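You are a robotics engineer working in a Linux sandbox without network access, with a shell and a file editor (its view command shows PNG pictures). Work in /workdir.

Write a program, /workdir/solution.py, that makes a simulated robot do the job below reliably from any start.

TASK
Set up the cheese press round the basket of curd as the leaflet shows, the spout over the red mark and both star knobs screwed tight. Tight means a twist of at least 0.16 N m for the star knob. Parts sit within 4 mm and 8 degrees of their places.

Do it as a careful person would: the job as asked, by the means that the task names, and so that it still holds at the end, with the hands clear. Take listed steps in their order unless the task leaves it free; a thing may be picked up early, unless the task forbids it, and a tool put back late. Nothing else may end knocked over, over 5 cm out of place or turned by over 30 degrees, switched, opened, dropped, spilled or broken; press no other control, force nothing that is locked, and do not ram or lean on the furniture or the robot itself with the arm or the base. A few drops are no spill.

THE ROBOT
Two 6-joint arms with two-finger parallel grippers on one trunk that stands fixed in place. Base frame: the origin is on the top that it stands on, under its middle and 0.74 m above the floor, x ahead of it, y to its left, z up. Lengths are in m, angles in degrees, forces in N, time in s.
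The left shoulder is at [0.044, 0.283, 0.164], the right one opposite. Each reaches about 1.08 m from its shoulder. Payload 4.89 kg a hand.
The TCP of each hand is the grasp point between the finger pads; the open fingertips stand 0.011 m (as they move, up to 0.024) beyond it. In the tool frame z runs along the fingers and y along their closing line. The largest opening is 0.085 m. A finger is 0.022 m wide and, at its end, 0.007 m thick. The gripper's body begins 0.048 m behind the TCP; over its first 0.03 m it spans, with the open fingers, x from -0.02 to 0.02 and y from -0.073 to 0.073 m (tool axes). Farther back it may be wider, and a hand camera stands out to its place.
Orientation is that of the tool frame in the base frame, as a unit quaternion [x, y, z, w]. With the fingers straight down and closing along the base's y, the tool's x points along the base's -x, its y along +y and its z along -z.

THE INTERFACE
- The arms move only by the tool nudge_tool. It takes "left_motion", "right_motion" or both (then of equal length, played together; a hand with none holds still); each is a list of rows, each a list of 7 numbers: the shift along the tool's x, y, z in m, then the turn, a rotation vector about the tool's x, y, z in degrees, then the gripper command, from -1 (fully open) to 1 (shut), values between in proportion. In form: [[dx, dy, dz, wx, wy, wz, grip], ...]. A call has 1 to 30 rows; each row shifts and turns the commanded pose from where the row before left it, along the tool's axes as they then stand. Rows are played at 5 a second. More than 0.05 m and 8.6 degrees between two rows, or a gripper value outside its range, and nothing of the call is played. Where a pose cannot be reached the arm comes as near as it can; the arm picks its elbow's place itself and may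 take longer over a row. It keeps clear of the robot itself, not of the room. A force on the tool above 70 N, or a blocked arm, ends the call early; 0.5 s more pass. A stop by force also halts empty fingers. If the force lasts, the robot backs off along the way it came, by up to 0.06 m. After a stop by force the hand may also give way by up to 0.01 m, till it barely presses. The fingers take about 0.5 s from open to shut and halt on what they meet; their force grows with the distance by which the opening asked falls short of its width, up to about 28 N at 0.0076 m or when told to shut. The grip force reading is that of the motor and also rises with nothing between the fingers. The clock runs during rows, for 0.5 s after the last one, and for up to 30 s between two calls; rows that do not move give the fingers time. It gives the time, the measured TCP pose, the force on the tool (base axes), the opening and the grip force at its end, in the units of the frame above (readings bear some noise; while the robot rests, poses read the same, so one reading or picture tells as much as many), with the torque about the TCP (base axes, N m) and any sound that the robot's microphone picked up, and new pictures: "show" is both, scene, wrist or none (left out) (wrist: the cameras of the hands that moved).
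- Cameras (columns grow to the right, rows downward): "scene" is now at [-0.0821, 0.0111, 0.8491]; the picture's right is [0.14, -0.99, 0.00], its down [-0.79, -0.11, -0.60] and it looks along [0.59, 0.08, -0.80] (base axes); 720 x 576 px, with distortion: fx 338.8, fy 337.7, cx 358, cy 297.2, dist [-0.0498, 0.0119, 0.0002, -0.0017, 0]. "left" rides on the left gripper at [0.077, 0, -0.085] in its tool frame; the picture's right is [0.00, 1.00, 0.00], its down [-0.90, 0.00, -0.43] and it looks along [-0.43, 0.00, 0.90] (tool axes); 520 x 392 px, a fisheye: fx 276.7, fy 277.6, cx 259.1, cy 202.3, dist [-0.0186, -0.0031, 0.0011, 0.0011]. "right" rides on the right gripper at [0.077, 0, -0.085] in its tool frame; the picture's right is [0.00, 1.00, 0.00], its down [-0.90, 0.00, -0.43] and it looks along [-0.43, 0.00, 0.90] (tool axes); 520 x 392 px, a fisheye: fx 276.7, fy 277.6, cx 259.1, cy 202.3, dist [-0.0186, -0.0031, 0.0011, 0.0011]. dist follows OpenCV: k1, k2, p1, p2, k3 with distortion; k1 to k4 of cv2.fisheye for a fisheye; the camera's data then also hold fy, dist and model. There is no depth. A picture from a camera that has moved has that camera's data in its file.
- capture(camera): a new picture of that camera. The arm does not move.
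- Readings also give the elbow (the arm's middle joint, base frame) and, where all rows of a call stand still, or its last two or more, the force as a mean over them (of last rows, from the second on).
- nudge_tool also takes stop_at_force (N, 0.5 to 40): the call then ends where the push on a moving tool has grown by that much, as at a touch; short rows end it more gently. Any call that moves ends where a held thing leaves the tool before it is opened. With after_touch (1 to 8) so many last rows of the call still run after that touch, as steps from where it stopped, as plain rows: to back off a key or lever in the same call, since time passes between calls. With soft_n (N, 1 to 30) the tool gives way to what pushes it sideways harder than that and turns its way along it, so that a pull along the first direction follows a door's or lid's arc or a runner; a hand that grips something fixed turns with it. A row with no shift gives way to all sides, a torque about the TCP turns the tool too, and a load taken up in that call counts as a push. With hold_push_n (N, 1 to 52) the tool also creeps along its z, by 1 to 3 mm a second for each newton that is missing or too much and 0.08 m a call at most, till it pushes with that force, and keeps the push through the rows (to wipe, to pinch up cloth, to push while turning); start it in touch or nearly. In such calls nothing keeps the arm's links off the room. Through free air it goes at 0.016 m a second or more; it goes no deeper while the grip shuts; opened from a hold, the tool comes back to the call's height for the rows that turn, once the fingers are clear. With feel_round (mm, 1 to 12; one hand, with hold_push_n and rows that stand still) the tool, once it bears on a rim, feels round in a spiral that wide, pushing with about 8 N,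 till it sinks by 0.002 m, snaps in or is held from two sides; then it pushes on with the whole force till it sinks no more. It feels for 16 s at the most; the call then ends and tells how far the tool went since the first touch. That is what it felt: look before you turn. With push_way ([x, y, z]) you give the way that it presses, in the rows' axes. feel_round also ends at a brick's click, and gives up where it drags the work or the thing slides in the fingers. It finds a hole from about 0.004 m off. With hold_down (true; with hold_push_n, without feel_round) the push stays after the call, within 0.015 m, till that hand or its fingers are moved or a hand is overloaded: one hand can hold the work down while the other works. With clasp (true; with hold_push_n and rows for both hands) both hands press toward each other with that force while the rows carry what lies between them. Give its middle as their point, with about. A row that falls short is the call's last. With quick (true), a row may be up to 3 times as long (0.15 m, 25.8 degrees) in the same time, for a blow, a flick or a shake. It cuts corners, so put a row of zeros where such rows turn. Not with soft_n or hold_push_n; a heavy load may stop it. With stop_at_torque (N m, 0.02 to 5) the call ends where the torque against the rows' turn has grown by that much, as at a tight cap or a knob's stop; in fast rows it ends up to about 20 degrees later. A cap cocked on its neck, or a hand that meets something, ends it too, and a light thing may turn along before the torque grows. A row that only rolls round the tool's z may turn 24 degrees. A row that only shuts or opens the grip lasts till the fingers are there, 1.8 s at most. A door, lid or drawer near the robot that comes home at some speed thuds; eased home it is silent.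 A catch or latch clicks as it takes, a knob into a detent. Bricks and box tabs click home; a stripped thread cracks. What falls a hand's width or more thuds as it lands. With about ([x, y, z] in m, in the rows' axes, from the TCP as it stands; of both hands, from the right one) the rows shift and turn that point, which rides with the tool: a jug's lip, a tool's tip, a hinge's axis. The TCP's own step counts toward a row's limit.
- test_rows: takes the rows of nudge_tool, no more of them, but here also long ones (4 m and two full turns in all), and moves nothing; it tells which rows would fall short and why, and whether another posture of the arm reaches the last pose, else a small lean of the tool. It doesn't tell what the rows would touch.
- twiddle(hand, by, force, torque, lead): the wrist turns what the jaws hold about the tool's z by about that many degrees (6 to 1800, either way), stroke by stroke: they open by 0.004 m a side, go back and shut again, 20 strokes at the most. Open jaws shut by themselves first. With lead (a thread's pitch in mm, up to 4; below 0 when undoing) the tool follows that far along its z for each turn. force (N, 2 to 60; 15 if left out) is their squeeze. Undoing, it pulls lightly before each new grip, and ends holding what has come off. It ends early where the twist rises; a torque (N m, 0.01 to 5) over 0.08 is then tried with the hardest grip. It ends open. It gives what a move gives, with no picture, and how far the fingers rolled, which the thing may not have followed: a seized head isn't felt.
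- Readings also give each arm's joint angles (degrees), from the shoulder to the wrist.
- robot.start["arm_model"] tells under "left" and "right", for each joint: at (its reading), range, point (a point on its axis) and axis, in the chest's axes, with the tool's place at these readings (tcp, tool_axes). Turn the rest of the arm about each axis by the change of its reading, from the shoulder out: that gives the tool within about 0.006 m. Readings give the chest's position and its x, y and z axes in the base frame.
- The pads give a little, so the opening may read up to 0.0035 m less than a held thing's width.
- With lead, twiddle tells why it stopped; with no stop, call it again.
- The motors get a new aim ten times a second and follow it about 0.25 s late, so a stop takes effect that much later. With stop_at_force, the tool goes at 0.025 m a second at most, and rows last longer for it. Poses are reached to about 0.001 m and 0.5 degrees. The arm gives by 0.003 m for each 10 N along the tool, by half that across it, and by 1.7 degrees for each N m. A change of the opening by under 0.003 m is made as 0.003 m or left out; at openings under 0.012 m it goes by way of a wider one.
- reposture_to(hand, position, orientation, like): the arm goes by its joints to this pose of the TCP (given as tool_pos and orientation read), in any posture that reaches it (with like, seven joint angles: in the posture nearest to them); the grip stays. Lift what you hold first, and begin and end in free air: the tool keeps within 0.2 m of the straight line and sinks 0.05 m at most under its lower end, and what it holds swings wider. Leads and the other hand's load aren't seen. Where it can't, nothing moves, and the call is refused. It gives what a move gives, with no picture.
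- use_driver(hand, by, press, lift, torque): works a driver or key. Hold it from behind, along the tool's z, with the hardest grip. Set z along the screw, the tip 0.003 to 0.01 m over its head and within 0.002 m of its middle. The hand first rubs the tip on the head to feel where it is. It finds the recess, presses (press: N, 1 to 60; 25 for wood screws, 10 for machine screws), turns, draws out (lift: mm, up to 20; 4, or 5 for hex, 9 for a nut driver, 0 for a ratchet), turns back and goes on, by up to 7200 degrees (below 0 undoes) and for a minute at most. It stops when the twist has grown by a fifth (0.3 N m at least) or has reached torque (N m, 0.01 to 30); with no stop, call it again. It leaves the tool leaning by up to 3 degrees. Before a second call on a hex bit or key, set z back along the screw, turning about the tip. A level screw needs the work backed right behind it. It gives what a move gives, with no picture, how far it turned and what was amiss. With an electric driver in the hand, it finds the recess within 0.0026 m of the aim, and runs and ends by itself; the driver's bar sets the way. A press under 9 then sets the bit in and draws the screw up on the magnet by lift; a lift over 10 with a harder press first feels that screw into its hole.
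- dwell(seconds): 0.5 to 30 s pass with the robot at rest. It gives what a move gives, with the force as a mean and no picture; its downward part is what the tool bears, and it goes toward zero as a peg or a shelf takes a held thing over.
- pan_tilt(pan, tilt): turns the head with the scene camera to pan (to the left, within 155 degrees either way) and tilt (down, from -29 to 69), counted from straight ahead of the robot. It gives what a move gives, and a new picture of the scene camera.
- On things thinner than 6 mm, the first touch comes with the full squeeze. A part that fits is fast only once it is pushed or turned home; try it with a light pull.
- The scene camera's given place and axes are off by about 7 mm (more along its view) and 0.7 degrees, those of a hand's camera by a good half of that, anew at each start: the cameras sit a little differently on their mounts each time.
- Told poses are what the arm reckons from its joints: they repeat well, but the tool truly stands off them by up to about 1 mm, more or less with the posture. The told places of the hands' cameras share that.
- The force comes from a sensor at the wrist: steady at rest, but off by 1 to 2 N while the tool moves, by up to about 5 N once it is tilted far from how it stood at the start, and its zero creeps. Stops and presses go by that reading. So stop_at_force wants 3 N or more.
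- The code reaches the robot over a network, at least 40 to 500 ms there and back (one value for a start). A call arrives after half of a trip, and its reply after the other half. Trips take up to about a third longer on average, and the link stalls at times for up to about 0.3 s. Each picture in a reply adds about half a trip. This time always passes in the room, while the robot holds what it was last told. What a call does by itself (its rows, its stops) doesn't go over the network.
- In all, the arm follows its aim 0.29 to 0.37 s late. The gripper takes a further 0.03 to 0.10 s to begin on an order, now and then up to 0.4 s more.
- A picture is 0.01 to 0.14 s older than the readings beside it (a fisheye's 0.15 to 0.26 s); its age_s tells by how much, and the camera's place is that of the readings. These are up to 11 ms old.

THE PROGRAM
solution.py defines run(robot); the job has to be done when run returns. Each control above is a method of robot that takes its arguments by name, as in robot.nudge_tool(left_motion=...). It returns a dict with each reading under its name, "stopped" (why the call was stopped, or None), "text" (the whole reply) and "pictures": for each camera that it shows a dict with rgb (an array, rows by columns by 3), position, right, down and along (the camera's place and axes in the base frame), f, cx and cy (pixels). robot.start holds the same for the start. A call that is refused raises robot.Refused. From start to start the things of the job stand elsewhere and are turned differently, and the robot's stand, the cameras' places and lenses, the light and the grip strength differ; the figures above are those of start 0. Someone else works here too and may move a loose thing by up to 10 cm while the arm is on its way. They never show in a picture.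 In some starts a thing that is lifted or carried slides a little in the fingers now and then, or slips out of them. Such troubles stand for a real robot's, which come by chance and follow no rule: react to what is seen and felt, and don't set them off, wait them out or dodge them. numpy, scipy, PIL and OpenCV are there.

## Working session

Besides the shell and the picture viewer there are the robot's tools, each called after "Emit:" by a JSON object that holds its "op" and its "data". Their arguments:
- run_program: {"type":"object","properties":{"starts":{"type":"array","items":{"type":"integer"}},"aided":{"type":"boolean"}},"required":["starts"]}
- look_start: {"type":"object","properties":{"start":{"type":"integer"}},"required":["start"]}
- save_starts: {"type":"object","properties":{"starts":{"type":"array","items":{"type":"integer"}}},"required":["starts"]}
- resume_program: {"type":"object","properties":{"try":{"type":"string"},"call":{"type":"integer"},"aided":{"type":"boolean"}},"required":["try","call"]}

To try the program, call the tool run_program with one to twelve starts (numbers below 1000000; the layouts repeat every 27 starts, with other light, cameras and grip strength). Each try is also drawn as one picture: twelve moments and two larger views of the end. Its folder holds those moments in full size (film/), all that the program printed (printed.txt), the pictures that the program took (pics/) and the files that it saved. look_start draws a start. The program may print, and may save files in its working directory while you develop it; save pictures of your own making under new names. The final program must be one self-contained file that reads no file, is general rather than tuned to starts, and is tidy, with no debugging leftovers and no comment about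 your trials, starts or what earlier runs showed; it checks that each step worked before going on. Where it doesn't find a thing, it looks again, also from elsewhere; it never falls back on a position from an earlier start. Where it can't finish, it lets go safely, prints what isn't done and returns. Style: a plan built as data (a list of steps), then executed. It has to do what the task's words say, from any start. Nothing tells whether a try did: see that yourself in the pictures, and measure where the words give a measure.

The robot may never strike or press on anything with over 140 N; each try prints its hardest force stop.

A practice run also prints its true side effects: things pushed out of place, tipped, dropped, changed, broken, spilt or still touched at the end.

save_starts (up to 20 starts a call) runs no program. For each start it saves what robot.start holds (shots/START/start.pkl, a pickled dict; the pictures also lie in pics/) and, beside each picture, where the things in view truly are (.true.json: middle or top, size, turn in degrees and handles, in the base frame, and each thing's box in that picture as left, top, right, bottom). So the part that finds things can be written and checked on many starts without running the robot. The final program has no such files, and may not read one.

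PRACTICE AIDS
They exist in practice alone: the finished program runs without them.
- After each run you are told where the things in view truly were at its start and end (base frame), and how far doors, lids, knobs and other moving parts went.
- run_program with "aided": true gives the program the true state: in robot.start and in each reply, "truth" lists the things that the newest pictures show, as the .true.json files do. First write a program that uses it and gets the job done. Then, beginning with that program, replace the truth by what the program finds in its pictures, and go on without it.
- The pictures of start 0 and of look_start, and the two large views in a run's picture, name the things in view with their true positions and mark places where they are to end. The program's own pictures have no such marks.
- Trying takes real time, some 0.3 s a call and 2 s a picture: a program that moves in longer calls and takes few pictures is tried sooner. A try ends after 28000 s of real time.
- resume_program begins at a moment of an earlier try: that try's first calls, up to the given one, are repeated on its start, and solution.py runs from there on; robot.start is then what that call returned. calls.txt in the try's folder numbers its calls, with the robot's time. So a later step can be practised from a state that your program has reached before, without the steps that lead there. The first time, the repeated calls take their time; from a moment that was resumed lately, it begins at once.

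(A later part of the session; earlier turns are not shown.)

Emit:
{"op": "run_program", "data": {"starts": [0], "aided": true}}

```text
start 0: the program ran to its end; ended at 24 s after 29 calls; force stops 0; side effects: none; picture: runs/004_start0/film.png
truly, at the start (base frame, m): cheese press base middle [0.482, 0.093, 0.096], turned 92.0 degrees; whey pan middle [0.621, -0.223, 0.027], turned 179.0 degrees; curd basket middle [0.47, -0.235, 0.061], turned 89.0 degrees; pressing disc middle [0.631, 0.346, 0.039], turned 100.0 degrees; pressing block middle [0.533, 0.328, 0.041], turned 100.0 degrees; cross bar middle [0.525, 0.459, 0.034], turned -170.0 degrees; thrust collar middle [0.523, -0.116, 0.025], turned 89.0 degrees; thrust collar middle [0.453, -0.114, 0.025], turned 89.0 degrees; star knob middle [0.454, 0.284, 0.028], turned 100.0 degrees; star knob middle [0.442, 0.353, 0.028], turned 100.0 degrees; cheese press left board middle [0.551, -0.192, 0.014], turned 89.0 degrees; cheese press leaflet middle [0.202, 0.122, 0.133], turned 101.0 degrees; cheese press right board middle [0.538, 0.385, 0.012], turned 100.0 degrees
truly, at the end (base frame, m): cheese press base middle [0.482, 0.093, 0.096], turned 92.0 degrees; whey pan middle [0.621, -0.223, 0.027], turned 179.0 degrees; curd basket middle [0.47, -0.235, 0.061], turned 89.0 degrees; pressing disc middle [0.631, 0.346, 0.039], turned 100.0 degrees; pressing block middle [0.533, 0.328, 0.041], turned 100.0 degrees; cross bar middle [0.525, 0.459, 0.034], turned -170.0 degrees; thrust collar middle [0.523, -0.116, 0.025], turned 89.0 degrees; thrust collar middle [0.453, -0.114, 0.025], turned 89.0 degrees; star knob middle [0.454, 0.284, 0.028], turned 100.0 degrees;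 star knob middle [0.442, 0.353, 0.028], turned 100.0 degrees; cheese press right board middle [0.538, 0.385, 0.012], turned 100.0 degrees; cheese press left board middle [0.551, -0.192, 0.014], turned 89.0 degrees; folded green t-shirt middle [0.559, 0.769, 0.052], turned 90.0 degrees; folded grey t-shirt middle [0.553, 0.775, 0.031], turned 91.0 degrees; folded red t-shirt middle [0.55, 0.771, 0.01], turned 89.0 degrees; cheese press leaflet middle [0.241, 0.13, 0.133], turned 93.0 degrees
0.0696 0.1998] [-0.07599616  0.81495885 -0.05399727 -0.57197112] None
time: 9.0
left_tool_pos: [0.3991, 0.1605, 0.2001]
left_orientation: [-0.081, 0.815, -0.057, -0.571]
left_wrist_force: [3.2, 1.8, 0.0]
left_moment: [-0.14, 0.24, 0.16]
left_finger_gap: 0.0851
left_grip_force: 0.0
left_joint angles: [8.0, 27.3, 0.0, 87.6, 46.1, 71.8, 6.8]
left_elbow: [0.2521, 0.3859, 0.5419]
right_tool_pos: [0.6539, -0.2817, 0.2724]
right_orientation: [-0.001, 1.0, -0.001, 0.002]
right_wrist_force: [-0.2, -0.1, -0.5]
right_moment: [0.01, -0.02, -0.01]
right_finger_gap: 0.0851
right_grip_force: 0.2
right_joint angles: [0.4, 14.6, 0.0, 84.4, 99.1, 90.1, 0.3]
right_elbow: [0.167, -0.4121, 0.575]
left joints allow a turn about the tool's z of: [180.0, -160.0]
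chest position: [-0.0002, 0.0002, 0.1642]
chest axes: [[1.0, 0.0001, 0.0], [-0.0001, 1.0, 0.0], [0.0, 0.0, 1.0]]
head pan, tilt: [8.1, 53.4]
6 [0.3991 0.1605 0.2001] [-0.08099692  0.81496903 -0.05699783 -0.5709783 ] None
time: 10.3
left_tool_pos: [0.3806, 0.2604, 0.2001]
left_orientation: [-0.079, 0.817, -0.056, -0.568]
left_wrist_force: [3.9, 2.3, -0.6]
left_moment: [-0.2, 0.35, 0.19]
left_finger_gap: 0.0851
left_grip_force: 0.0
left_joint angles: [-1.9, 21.6, 0.0, 96.0, 48.2, 81.3, 3.2]
left_elbow: [0.2162, 0.4181, 0.559]
right_tool_pos: [0.6539, -0.2816, 0.2724]
right_orientation: [-0.001, 1.0, -0.001, 0.002]
right_wrist_force: [0.4, 0.7, -0.2]
right_moment: [-0.1, 0.06, 0.01]
right_finger_gap: 0.0851
right_grip_force: 0.2
right_joint angles: [0.4, 14.6, 0.0, 84.4, 99.1, 90.1, 0.3]
right_elbow: [0.167, -0.4121, 0.575]
left joints allow a turn about the tool's z of: [170.0, -170.0]
chest position: [-0.0002, 0.0002, 0.1642]
chest axes: [[1.0, 0.0001, 0.0], [-0.0001, 1.0, 0.0], [0.0, 0.0, 1.0]]
head pan, tilt: [8.1, 53.4]
7 [0.3806 0.2604 0.2001] [-0.07902015  0.81720841 -0.05601429 -0.5681449 ] None
8 [0.5296 0.0893 0.2986] [ 0.00200033  0.97615962  0.00200033 -0.21703549] None
9 [0.5186 0.3308 0.1401] [-0.00299917  0.97572927 -0.00299917 -0.21893925] None
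10 [0.6206 0.3491 0.1402] [ 0.00100038  0.97636669  0.0040015  -0.21608115] None
11 [0.5497 0.4603 0.14  ] [ 0.00199967  0.97683883 -0.00099984 -0.2139647 ] None
12 [ 0.6198 -0.1996  0.1601] [-0.00099962  0.97662944 -0.00199924 -0.21491845] None
13 [ 0.4998 -0.2001  0.1807] [ 0.00200075  0.97636523  0.0040015  -0.21608083] None
14 [ 0.4999 -0.1803  0.1797] [ 0.        0.999998  0.       -0.002   ] None
dict_keys(['stopped', 'text', 'taken', 'truth', 'pictures'])
taken
```

View /workdir/runs/004_start0/film.png

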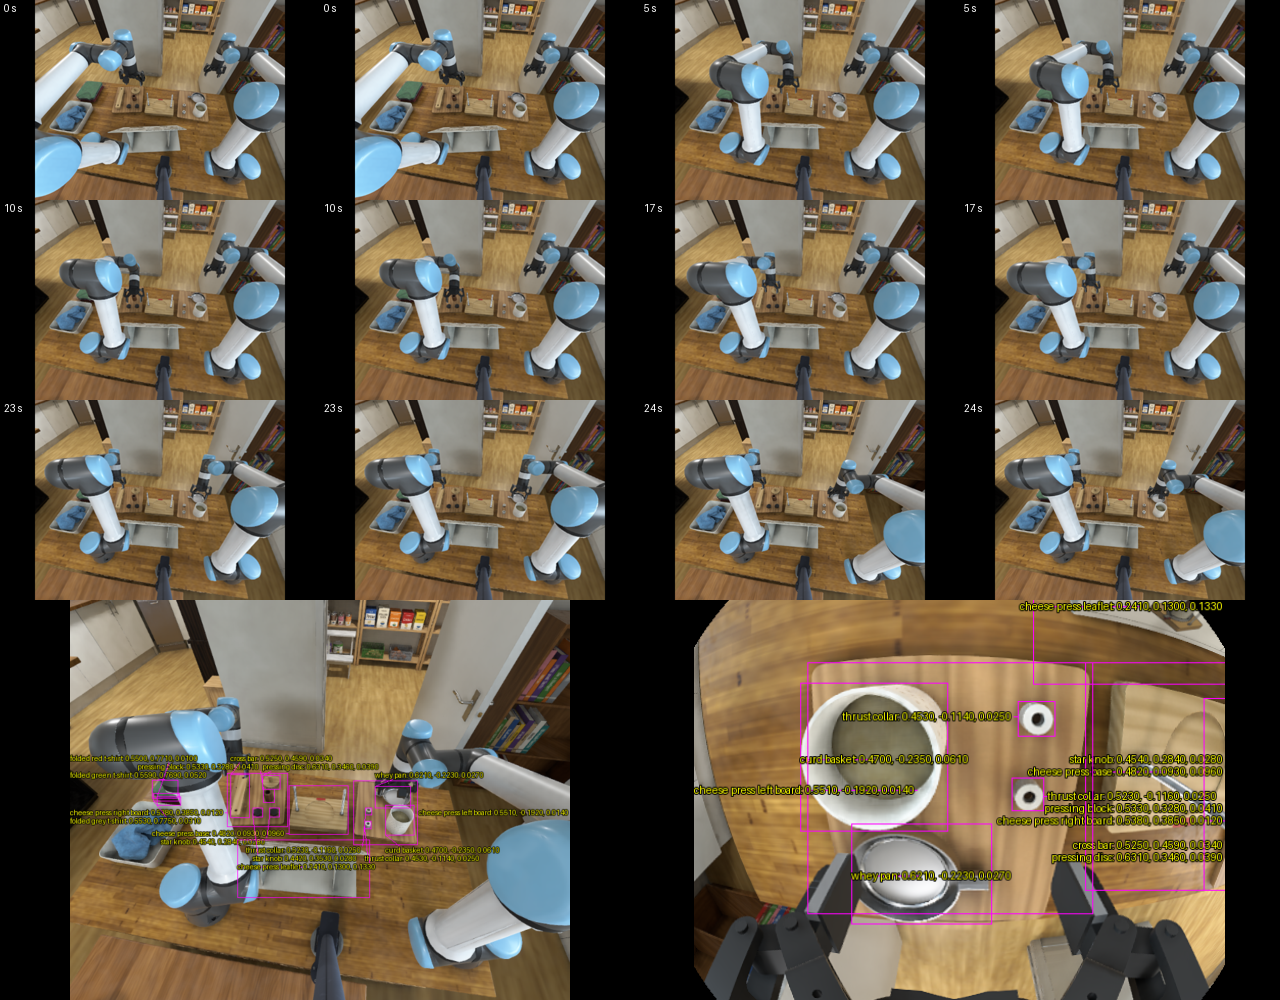

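```bash
cd /workdir; ls runs runs/004_start0 runs/004_start0/*/; cat runs/004_start0/calls.txt | cut -c1-200 | head -40; grep -E "left_wrist_force|left_tool_pos" runs/004_start0/printed.txt; python3 -c "
import pickle
o=pickle.load(open('runs/004_start0/out.pkl','rb'))
for r in o: print([(t['centre'],t['yaw']) for t in r['truth'] if 'leaflet' in t['name']] if isinstance(r['truth'],list) else r['truth'])
"
```

```text
runs:
004_start0

runs/004_start0:
calls.txt
film
film.png
out.pkl
pics
printed.txt
solution.py

runs/004_start0/film/:
00_0s.png
01_0s.png
02_5s.png
03_5s.png
04_10s.png
05_10s.png
06_17s.png
07_17s.png
08_23s.png
09_23s.png
10_24s.png
11_24s.png

runs/004_start0/pics/:
000_left.json
000_left.png
000_right.json
000_right.png
000_scene.json
000_scene.png
002_left.json
002_left.png
004_left.json
004_left.png
007_left.json
007_left.png
009_left.json
009_left.png
011_left.json
011_left.png
013_left.json
013_left.png
016_left.json
016_left.png
019_left.json
019_left.png
022_left.json
022_left.png
024_left.json
024_left.png
026_left.json
026_left.png
028_right.json
028_right.png
031_right.json
031_right.png
033_right.json
033_right.png
1 2.3 s nudge_tool
2 2.3 s capture
3 3.8 s nudge_tool
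4 3.8 s capture
5 5.1 s nudge_tool
6 5.2 s capture
7 6.6 s nudge_tool
8 6.6 s capture
9 7.7 s nudge_tool
10 7.7 s capture
11 9.0 s nudge_tool
12 9.1 s capture
13 10.3 s nudge_tool
14 10.4 s capture
15 12.3 s nudge_tool
16 14.3 s nudge_tool
17 14.3 s capture
18 16.6 s nudge_tool
19 16.6 s capture
20 18.1 s nudge_tool
21 18.1 s capture
22 19.6 s nudge_tool
23 19.6 s capture
24 21.1 s nudge_tool
25 21.1 s capture
26 22.6 s nudge_tool
27 22.7 s capture
28 24.1 s nudge_tool
29 24.2 s capture
left_tool_pos: [0.5003, 0.1695, 0.3303]
left_wrist_force: [2.1, 2.3, -1.1]
left_tool_pos: [0.3989, 0.2603, 0.2702]
left_wrist_force: [4.0, 2.4, -1.2]
left_tool_pos: [0.4195, 0.1594, 0.2699]
left_wrist_force: [3.0, 3.1, -0.7]
left_tool_pos: [0.4398, 0.0603, 0.2704]
left_wrist_force: [3.5, 3.6, 0.0]
left_tool_pos: [0.4207, 0.0696, 0.1998]
left_wrist_force: [3.3, 3.2, -0.3]
left_tool_pos: [0.3991, 0.1605, 0.2001]
left_wrist_force: [3.2, 1.8, 0.0]
left_tool_pos: [0.3806, 0.2604, 0.2001]
left_wrist_force: [3.9, 2.3, -0.6]
[([0.228, 0.126, 0.133], 96.0)]
[([0.228, 0.126, 0.133], 96.0)]
[([0.228, 0.126, 0.133], 96.0)]
[([0.228, 0.126, 0.133], 96.0)]
[([0.228, 0.126, 0.133], 96.0)]
[([0.228, 0.126, 0.133], 96.0)]
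[([0.228, 0.126, 0.133], 96.0)]
[([0.228, 0.126, 0.133], 96.0)]
[([0.228, 0.126, 0.133], 96.0)]
[([0.24, 0.129, 0.133], 94.0)]
[]
[]
[([0.241, 0.13, 0.133], 93.0)]
[([0.241, 0.13, 0.133], 93.0)]
```

```bash
cd /workdir; python3 -c "
from PIL import Image
import glob
fs=sorted(glob.glob('runs/004_start0/pics/0*_left.png'))[1:8]
W=Image.new('RGB',(520*3,392*3))
for i,f in enumerate(fs):
    W.paste(Image.open(f),((i%3)*520,(i//3)*392))
W.save('m.png')
fs=sorted(glob.glob('runs/004_start0/pics/0*_left.png'))[8:]+sorted(glob.glob('runs/004_start0/pics/0*_right.png'))[1:]
W=Image.new('RGB',(520*3,392*3))
for i,f in enumerate(fs):
    W.paste(Image.open(f),((i%3)*520,(i//3)*392))
W.save('m2.png')"
```

```text
(no output)
```

View /workdir/m.png

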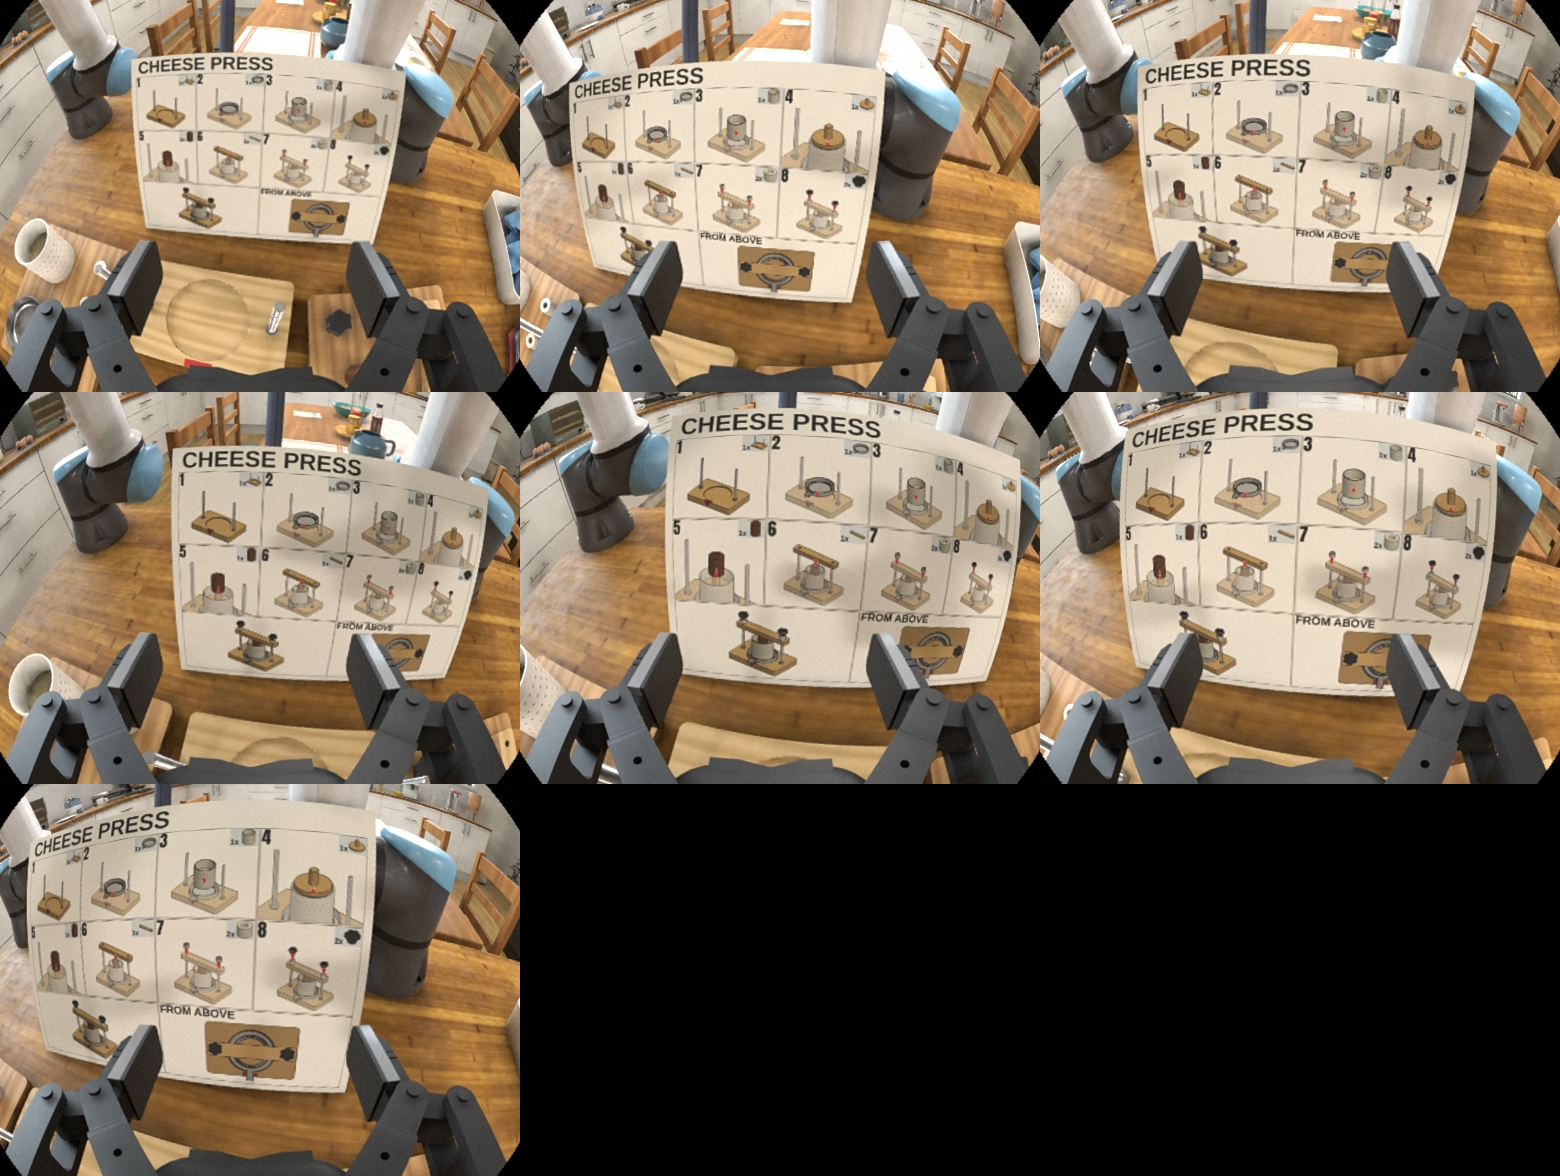

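View /workdir/m2.png

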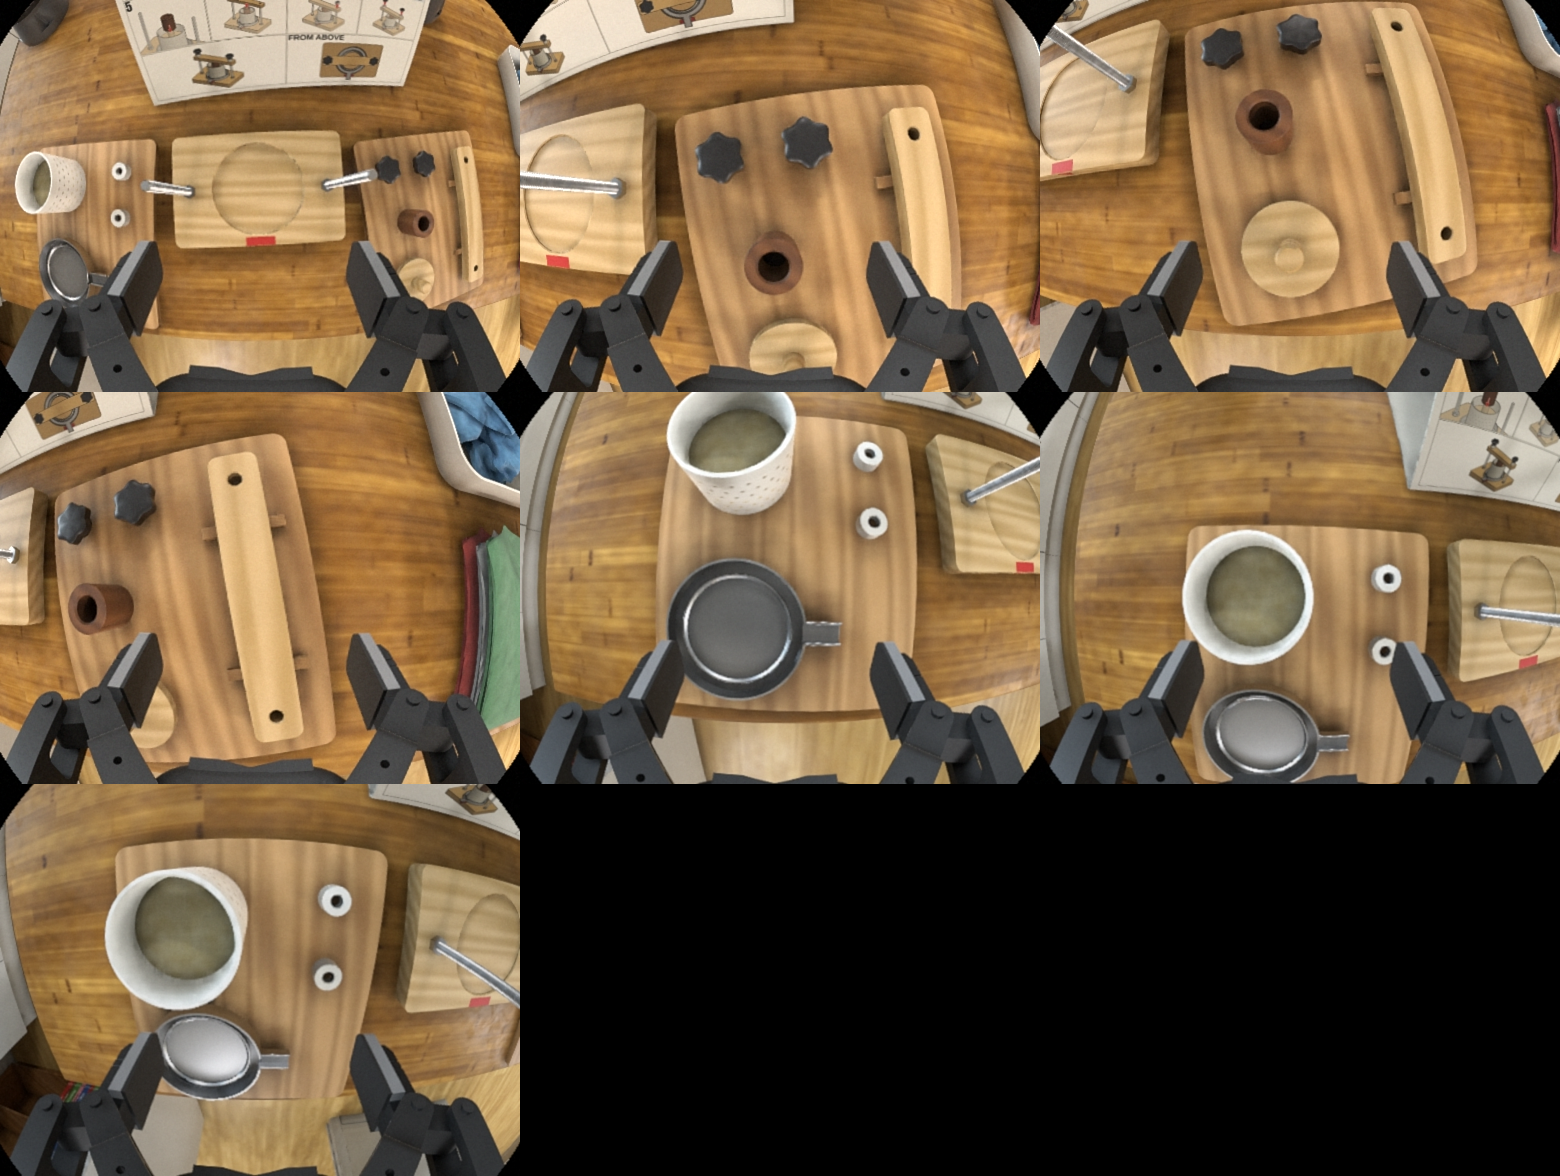

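```bash
cd /workdir; python3 -c "
from PIL import Image
a=Image.open('runs/004_start0/pics/011_left.png').crop((130,10,500,300)).resize((1480,1160),Image.LANCZOS); a.save('m.png')
a=Image.open('runs/004_start0/pics/016_left.png').crop((20,10,390,320)).resize((1480,1240),Image.LANCZOS); a.save('m2.png')
import json,pickle
for s in range(27):
    st=pickle.load(open(f'shots/{s}/start.pkl','rb'))
    T={}
    for c in ['scene','left','right']:
        for t in json.load(open(f'shots/{s}/pics/000_{c}.true.json'))['things']:
            T[(t['name'],tuple(t['centre']))]=t
    print(s,st['left_tool_pos'],st['right_tool_pos'],' | '.join(f\"{t['name'].split()[-1]} {t['centre'][0]:.2f},{t['centre'][1]:.2f},{t['yaw']:.0f}\" for k,t in sorted(T.items()) if t['name'].split()[-1] in ('base','leaflet','pan','basket','bar','disc')))
"
```

```text
0 [0.4072, 0.2441, 0.3474] [0.6539, -0.282, 0.2725] base 0.48,0.09,92 | leaflet 0.20,0.12,101 | bar 0.53,0.46,-170 | basket 0.47,-0.23,89 | disc 0.63,0.35,100 | pan 0.62,-0.22,179
1 [0.4929, 0.267, 0.3456] [0.6532, -0.2821, 0.2721] base 0.41,-0.01,36 | leaflet 0.21,0.24,46 | bar 0.68,0.27,131 | basket 0.11,-0.17,34 | disc 0.64,0.12,41 | pan 0.21,-0.28,124
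2 [0.3317, 0.2025, 0.3601] [0.6533, -0.2819, 0.2719] base 0.38,0.04,50 | leaflet 0.15,0.24,49 | bar 0.62,0.30,132 | basket 0.07,-0.16,53 | disc 0.58,0.15,42 | pan 0.20,-0.23,143
3 [0.4225, 0.2167, 0.3488] [0.6533, -0.2821, 0.2721] base 0.34,0.04,45 | leaflet 0.17,0.26,48 | bar 0.60,0.30,140 | basket 0.08,-0.15,40 | disc 0.58,0.15,50 | pan 0.19,-0.25,130
4 [0.6188, 0.2471, 0.3291] [0.6532, -0.2821, 0.2724] base 0.42,-0.01,47 | bar 0.67,0.29,137 | basket 0.10,-0.17,39 | disc 0.64,0.14,47 | pan 0.21,-0.28,129
5 [0.5207, 0.2088, 0.3267] [0.6534, -0.2823, 0.2717] base 0.39,0.03,57 | leaflet 0.20,0.23,47 | bar 0.67,0.27,140 | basket 0.11,-0.18,37 | disc 0.65,0.11,50 | pan 0.21,-0.29,127
6 [0.5361, 0.2683, 0.2541] [0.653, -0.282, 0.2719] base 0.38,0.04,40 | leaflet 0.21,0.23,46 | bar 0.64,0.27,135 | basket 0.11,-0.16,47 | disc 0.61,0.12,45 | pan 0.23,-0.25,137
7 [0.5077, 0.2382, 0.3342] [0.6353, -0.1352, 0.2721] base 0.33,0.01,27 | leaflet 0.17,0.22,45 | bar 0.64,0.24,131 | basket 0.06,-0.17,49 | disc 0.60,0.09,41 | pan 0.19,-0.29,139
8 [0.441, 0.3471, 0.3143] [0.5523, -0.0948, 0.2565] base 0.55,0.11,102 | leaflet 0.23,0.12,99 | bar 0.55,0.47,-178 | basket 0.47,-0.23,92 | disc 0.64,0.34,92 | pan 0.62,-0.21,-178
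9 [0.52, 0.2106, 0.3279] [0.4959, -0.2621, 0.3486] base 0.34,-0.01,47 | leaflet 0.17,0.22,43 | bar 0.61,0.23,138 | basket 0.11,-0.12,34 | disc 0.58,0.08,48 | pan 0.20,-0.30,134
10 [0.5389, 0.3655, 0.3388] [0.5388, -0.1557, 0.2994] base 0.51,0.09,94 | bar 0.53,0.47,175 | basket 0.47,-0.25,92 | disc 0.60,0.33,85 | pan 0.62,-0.23,-178
11 [0.3333, 0.1998, 0.2296] [0.6531, -0.2818, 0.2716] base 0.39,0.05,40 | leaflet 0.17,0.25,42 | bar 0.63,0.32,134 | basket 0.08,-0.15,42 | disc 0.59,0.17,44 | pan 0.19,-0.25,132
12 [0.4267, 0.2082, 0.3383] [0.5434, -0.1414, 0.2636] base 0.37,0.04,48 | leaflet 0.16,0.23,43 | bar 0.66,0.28,134 | basket 0.10,-0.16,45 | disc 0.62,0.12,44 | pan 0.21,-0.26,135
13 [0.4678, 0.3095, 0.2912] [0.5488, -0.1163, 0.2586] base 0.52,0.08,85 | leaflet 0.22,0.08,97 | bar 0.53,0.45,175 | basket 0.47,-0.25,94 | disc 0.60,0.31,85 | pan 0.62,-0.22,-176
14 [0.4903, 0.2725, 0.356] [0.5123, -0.2288, 0.3376] base 0.36,0.03,47 | leaflet 0.17,0.22,44 | bar 0.65,0.26,135 | basket 0.11,-0.17,35 | disc 0.62,0.10,45 | pan 0.21,-0.29,125
15 [0.3736, 0.2017, 0.4338] [0.653, -0.2821, 0.2717] base 0.35,0.07,44 | leaflet 0.18,0.26,43 | bar 0.62,0.29,137 | basket 0.09,-0.13,40 | disc 0.59,0.13,47 | pan 0.20,-0.23,130
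16 [0.5022, 0.2492, 0.3006] [0.5378, -0.1596, 0.2622] base 0.50,0.09,92 | leaflet 0.21,0.05,97 | bar 0.54,0.44,-176 | basket 0.47,-0.23,92 | disc 0.63,0.32,94 | pan 0.62,-0.21,-178
17 [0.4093, 0.2393, 0.308] [0.6179, -0.2033, 0.269] base 0.38,0.01,50 | leaflet 0.19,0.23,47 | bar 0.68,0.27,140 | basket 0.10,-0.17,38 | disc 0.66,0.11,50 | pan 0.21,-0.28,128
18 [0.5267, 0.1934, 0.3337] [0.6534, -0.2822, 0.2713] base 0.40,-0.01,45 | leaflet 0.20,0.23,42 | bar 0.65,0.24,135 | basket 0.12,-0.18,45 | disc 0.62,0.09,45 | pan 0.23,-0.27,135
19 [0.4814, 0.2883, 0.3551] [0.5301, -0.1846, 0.2679] base 0.48,0.09,103 | leaflet 0.23,0.07,91 | bar 0.53,0.47,-175 | basket 0.47,-0.27,94 | disc 0.63,0.35,95 | pan 0.62,-0.24,-176
20 [0.4327, 0.1934, 0.2846] [0.6353, -0.1357, 0.2717] base 0.35,0.03,32 | leaflet 0.17,0.26,55 | bar 0.63,0.28,131 | basket 0.06,-0.17,44 | disc 0.59,0.13,41 | pan 0.18,-0.27,134
21 [0.3309, 0.2035, 0.2298] [0.6534, -0.2817, 0.2726] base 0.35,0.04,48 | leaflet 0.17,0.26,49 | bar 0.64,0.30,128 | basket 0.07,-0.14,47 | disc 0.58,0.15,38 | pan 0.19,-0.24,137
22 [0.4199, 0.2217, 0.2635] [0.6535, -0.282, 0.272] base 0.32,0.06,31 | leaflet 0.15,0.24,53 | bar 0.64,0.29,132 | basket 0.05,-0.16,40 | disc 0.60,0.14,42 | pan 0.16,-0.26,130
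23 [0.5605, 0.2612, 0.2816] [0.6489, -0.197, 0.2715] base 0.42,-0.00,47 | leaflet 0.18,0.23,45 | bar 0.67,0.27,137 | basket 0.11,-0.14,45 | disc 0.64,0.11,47 | pan 0.23,-0.23,135
24 [0.413, 0.2354, 0.3456] [0.6541, -0.283, 0.2719] base 0.37,0.05,36 | leaflet 0.17,0.26,52 | bar 0.62,0.30,138 | basket 0.07,-0.16,39 | disc 0.60,0.15,48 | pan 0.17,-0.27,129
25 [0.5611, -0.0061, 0.3104] [0.2561, -0.8761, 0.3716] base 0.53,-0.33,79 | bar 0.52,0.06,-171 | basket 0.45,-0.68,91 | disc 0.62,-0.06,99 | pan 0.60,-0.66,-179
26 [0.4286, 0.2043, 0.3523] [0.5367, -0.1634, 0.3058] base 0.51,0.09,97 | leaflet 0.20,0.06,100 | bar 0.53,0.46,-175 | basket 0.47,-0.26,90 | disc 0.63,0.34,95 | pan 0.62,-0.24,180
```

View /workdir/m.png

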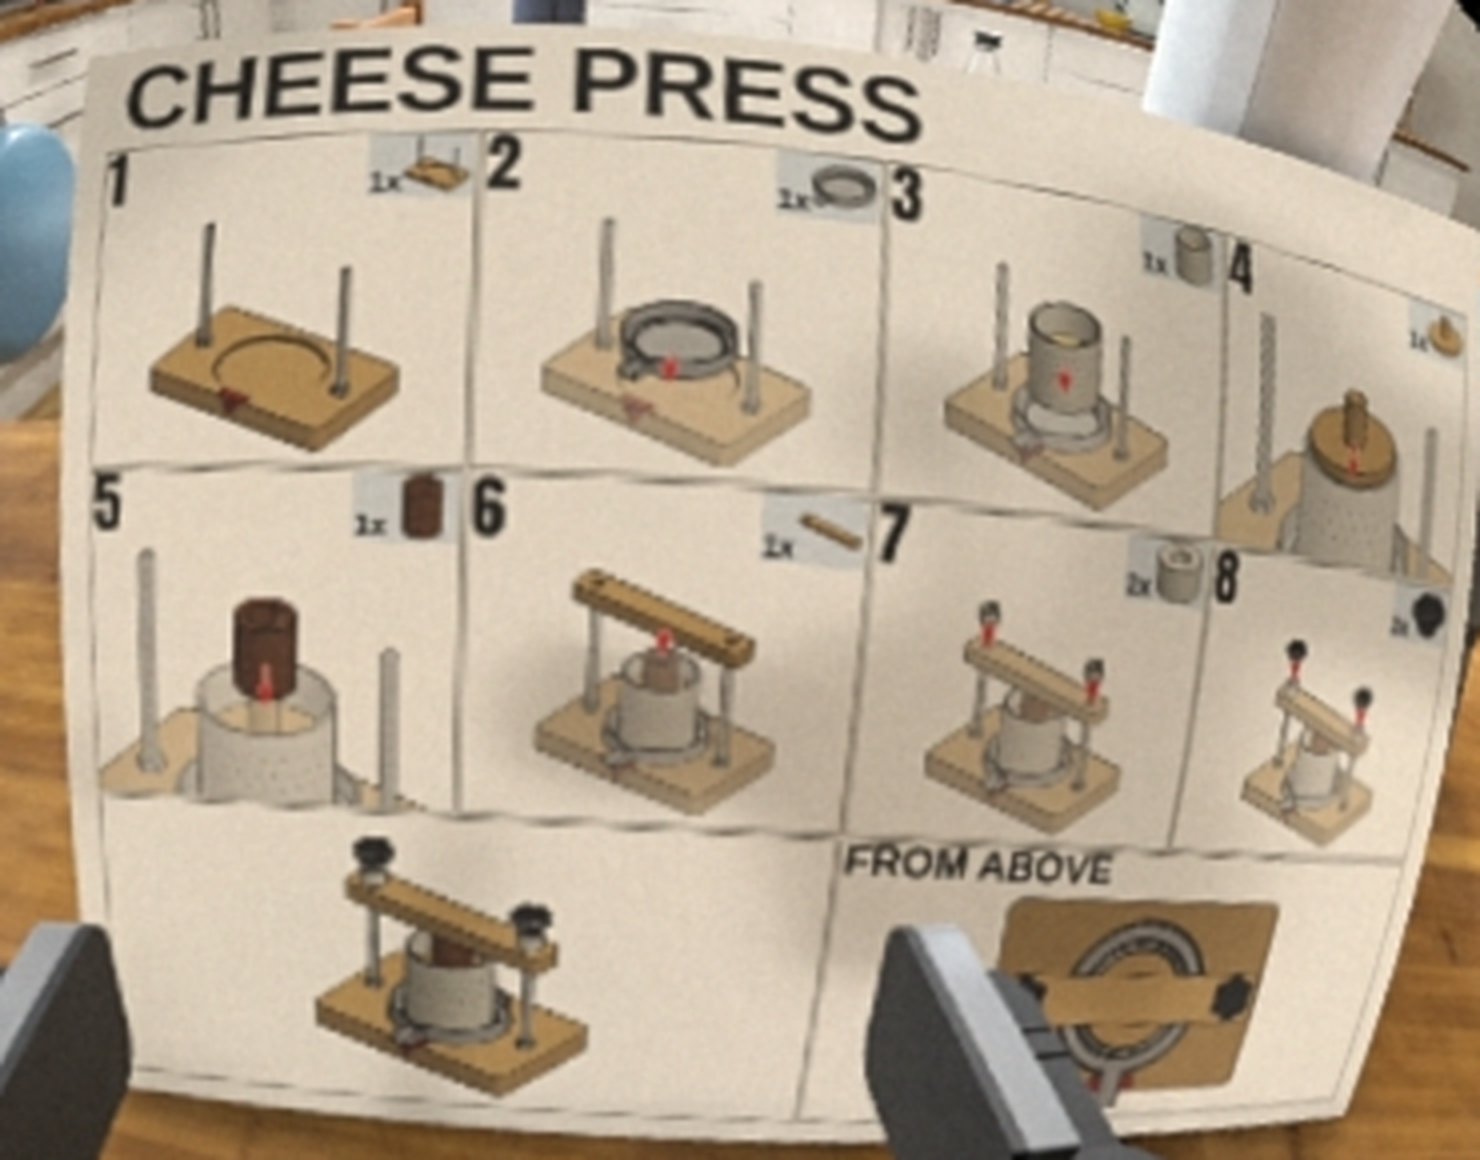

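View /workdir/m2.png

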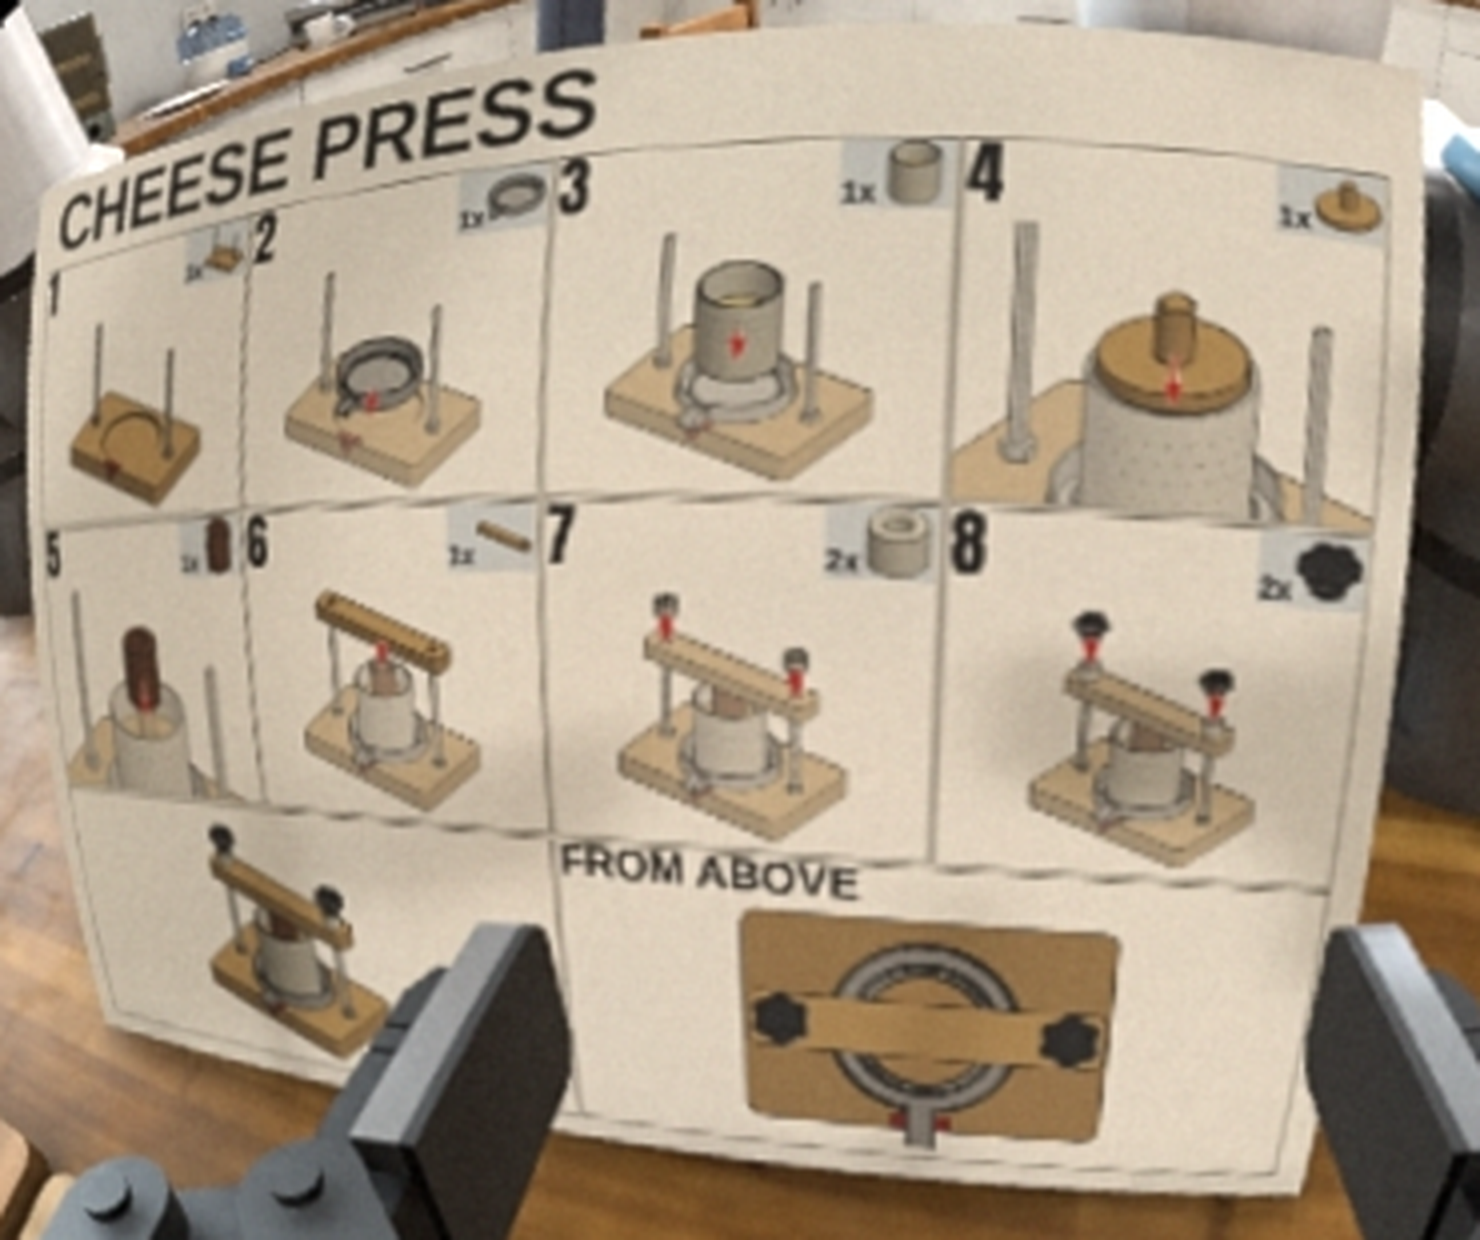

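Emit:
{"op": "look_start", "data": {"start": 25}}

```text
time: 0.0
left_tool_pos: [0.5611, -0.0061, 0.3104]
left_orientation: [0.0, 1.0, 0.0, 0.001]
left_wrist_force: [0.0, 0.0, 0.0]
left_moment: [0.0, 0.0, 0.0]
left_finger_gap: 0.0852
left_grip_force: 0.1
left_joint angles: [28.6, 20.9, 0.0, 70.4, 91.4, 90.0, 28.6]
left_elbow: [0.1901, 0.3411, 0.561]
right_tool_pos: [0.2561, -0.8761, 0.3716]
right_orientation: [0.0, 1.0, 0.0, 0.0]
right_wrist_force: [0.0, 0.0, 0.0]
right_moment: [0.0, 0.0, 0.0]
right_finger_gap: 0.0852
right_grip_force: 0.0
right_joint angles: [128.9, -77.3, 0.0, 52.7, -24.6, 90.0, 129.0]
right_elbow: [0.315, -0.7469, 0.2571]
chest position: [-0.0001, 0.0, 0.164]
chest axes: [[1.0, 0.0, 0.0], [0.0, 1.0, 0.0], [0.0, 0.0, 1.0]]
head pan, tilt: [-27.8, 45.1]
pictures: runs/005_start25/pics/000_scene.png, runs/005_start25/pics/000_right.png, runs/005_start25/pics/000_left.png
```

```bash
cd /workdir; python3 -c "
from PIL import Image
W=Image.new('RGB',(720*3,576*2))
for i,s in enumerate([7,8,9,19,22,25]):
    W.paste(Image.open(f'/workdir/shots/{s}/pics/000_scene.png'),((i%3)*720,(i//3)*576))
W.save('/workdir/m.png')
import pickle
print(pickle.load(open('shots/25/start.pkl','rb'))['text'])
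"; cat shots/25/pics/000_scene.true.json
```

```text
time: 0.0
left_tool_pos: [0.5611, -0.0061, 0.3104]
left_orientation: [0.0, 1.0, 0.0, 0.001]
left_wrist_force: [0.0, 0.0, 0.0]
left_moment: [0.0, 0.0, 0.0]
left_finger_gap: 0.0852
left_grip_force: 0.1
left_joint angles: [28.6, 20.9, 0.0, 70.4, 91.4, 90.0, 28.6]
left_elbow: [0.1901, 0.3411, 0.561]
right_tool_pos: [0.2561, -0.8761, 0.3716]
right_orientation: [0.0, 1.0, 0.0, 0.0]
right_wrist_force: [0.0, 0.0, 0.0]
right_moment: [0.0, 0.0, 0.0]
right_finger_gap: 0.0852
right_grip_force: 0.0
right_joint angles: [128.9, -77.3, 0.0, 52.7, -24.6, 90.0, 129.0]
right_elbow: [0.315, -0.7469, 0.2571]
chest position: [-0.0001, 0.0, 0.164]
chest axes: [[1.0, 0.0, 0.0], [0.0, 1.0, 0.0], [0.0, 0.0, 1.0]]
head pan, tilt: [-27.8, 45.1]
{"time_s": 0.0, "things": [{"name": "cheese press base", "centre": [0.533, -0.333, 0.096], "size": [0.24, 0.156, 0.191], "yaw": 79.0, "tilt": 0, "foot_top_z": [0.0, 0.191], "box": [307, 287, 391, 362]}, {"name": "whey pan", "centre": [0.601, -0.66, 0.027], "size": [0.123, 0.154, 0.022], "yaw": -179.0, "tilt": 0, "foot_top_z": [0.016, 0.038], "box": [399, 272, 439, 298]}, {"name": "curd basket", "centre": [0.452, -0.678, 0.061], "size": [0.09, 0.09, 0.09], "yaw": 91.0, "tilt": 0, "foot_top_z": [0.016, 0.106], "box": [434, 285, 466, 323]}, {"name": "pressing disc", "centre": [0.623, -0.056, 0.039], "size": [0.08, 0.08, 0.046], "yaw": 99.0, "tilt": 0, "foot_top_z": [0.016, 0.062], "box": [243, 332, 269, 354]}, {"name": "pressing block", "centre": [0.524, -0.072, 0.041], "size": [0.04, 0.04, 0.05], "yaw": 99.0, "tilt": 0, "foot_top_z": [0.016, 0.066], "box": [262, 350, 278, 371]}, {"name": "cross bar", "centre": [0.517, 0.059, 0.034], "size": [0.236, 0.04, 0.02], "yaw": -171.0, "tilt": 0, "foot_top_z": [0.024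, 0.044], "box": [205, 350, 251, 419]}, {"name": "thrust collar", "centre": [0.499, -0.557, 0.025], "size": [0.026, 0.025, 0.018], "yaw": 91.0, "tilt": 0, "foot_top_z": [0.016, 0.034], "box": [407, 309, 415, 318]}, {"name": "thrust collar", "centre": [0.429, -0.559, 0.025], "size": [0.026, 0.025, 0.018], "yaw": 91.0, "tilt": 0, "foot_top_z": [0.016, 0.034], "box": [419, 323, 427, 332]}, {"name": "star knob", "centre": [0.445, -0.116, 0.028], "size": [0.04, 0.035, 0.024], "yaw": 99.0, "tilt": 0, "foot_top_z": [0.016, 0.04], "box": [286, 371, 301, 385]}, {"name": "star knob", "centre": [0.434, -0.047, 0.028], "size": [0.04, 0.035, 0.024], "yaw": 99.0, "tilt": 0, "foot_top_z": [0.016, 0.04], "box": [263, 384, 279, 398]}, {"name": "cheese press right board", "centre": [0.53, -0.015, 0.012], "size": [0.255, 0.3, 0.024], "yaw": 99.0, "tilt": 0, "foot_top_z": [0.0, 0.024], "box": [194, 322, 315, 439]}]}
```

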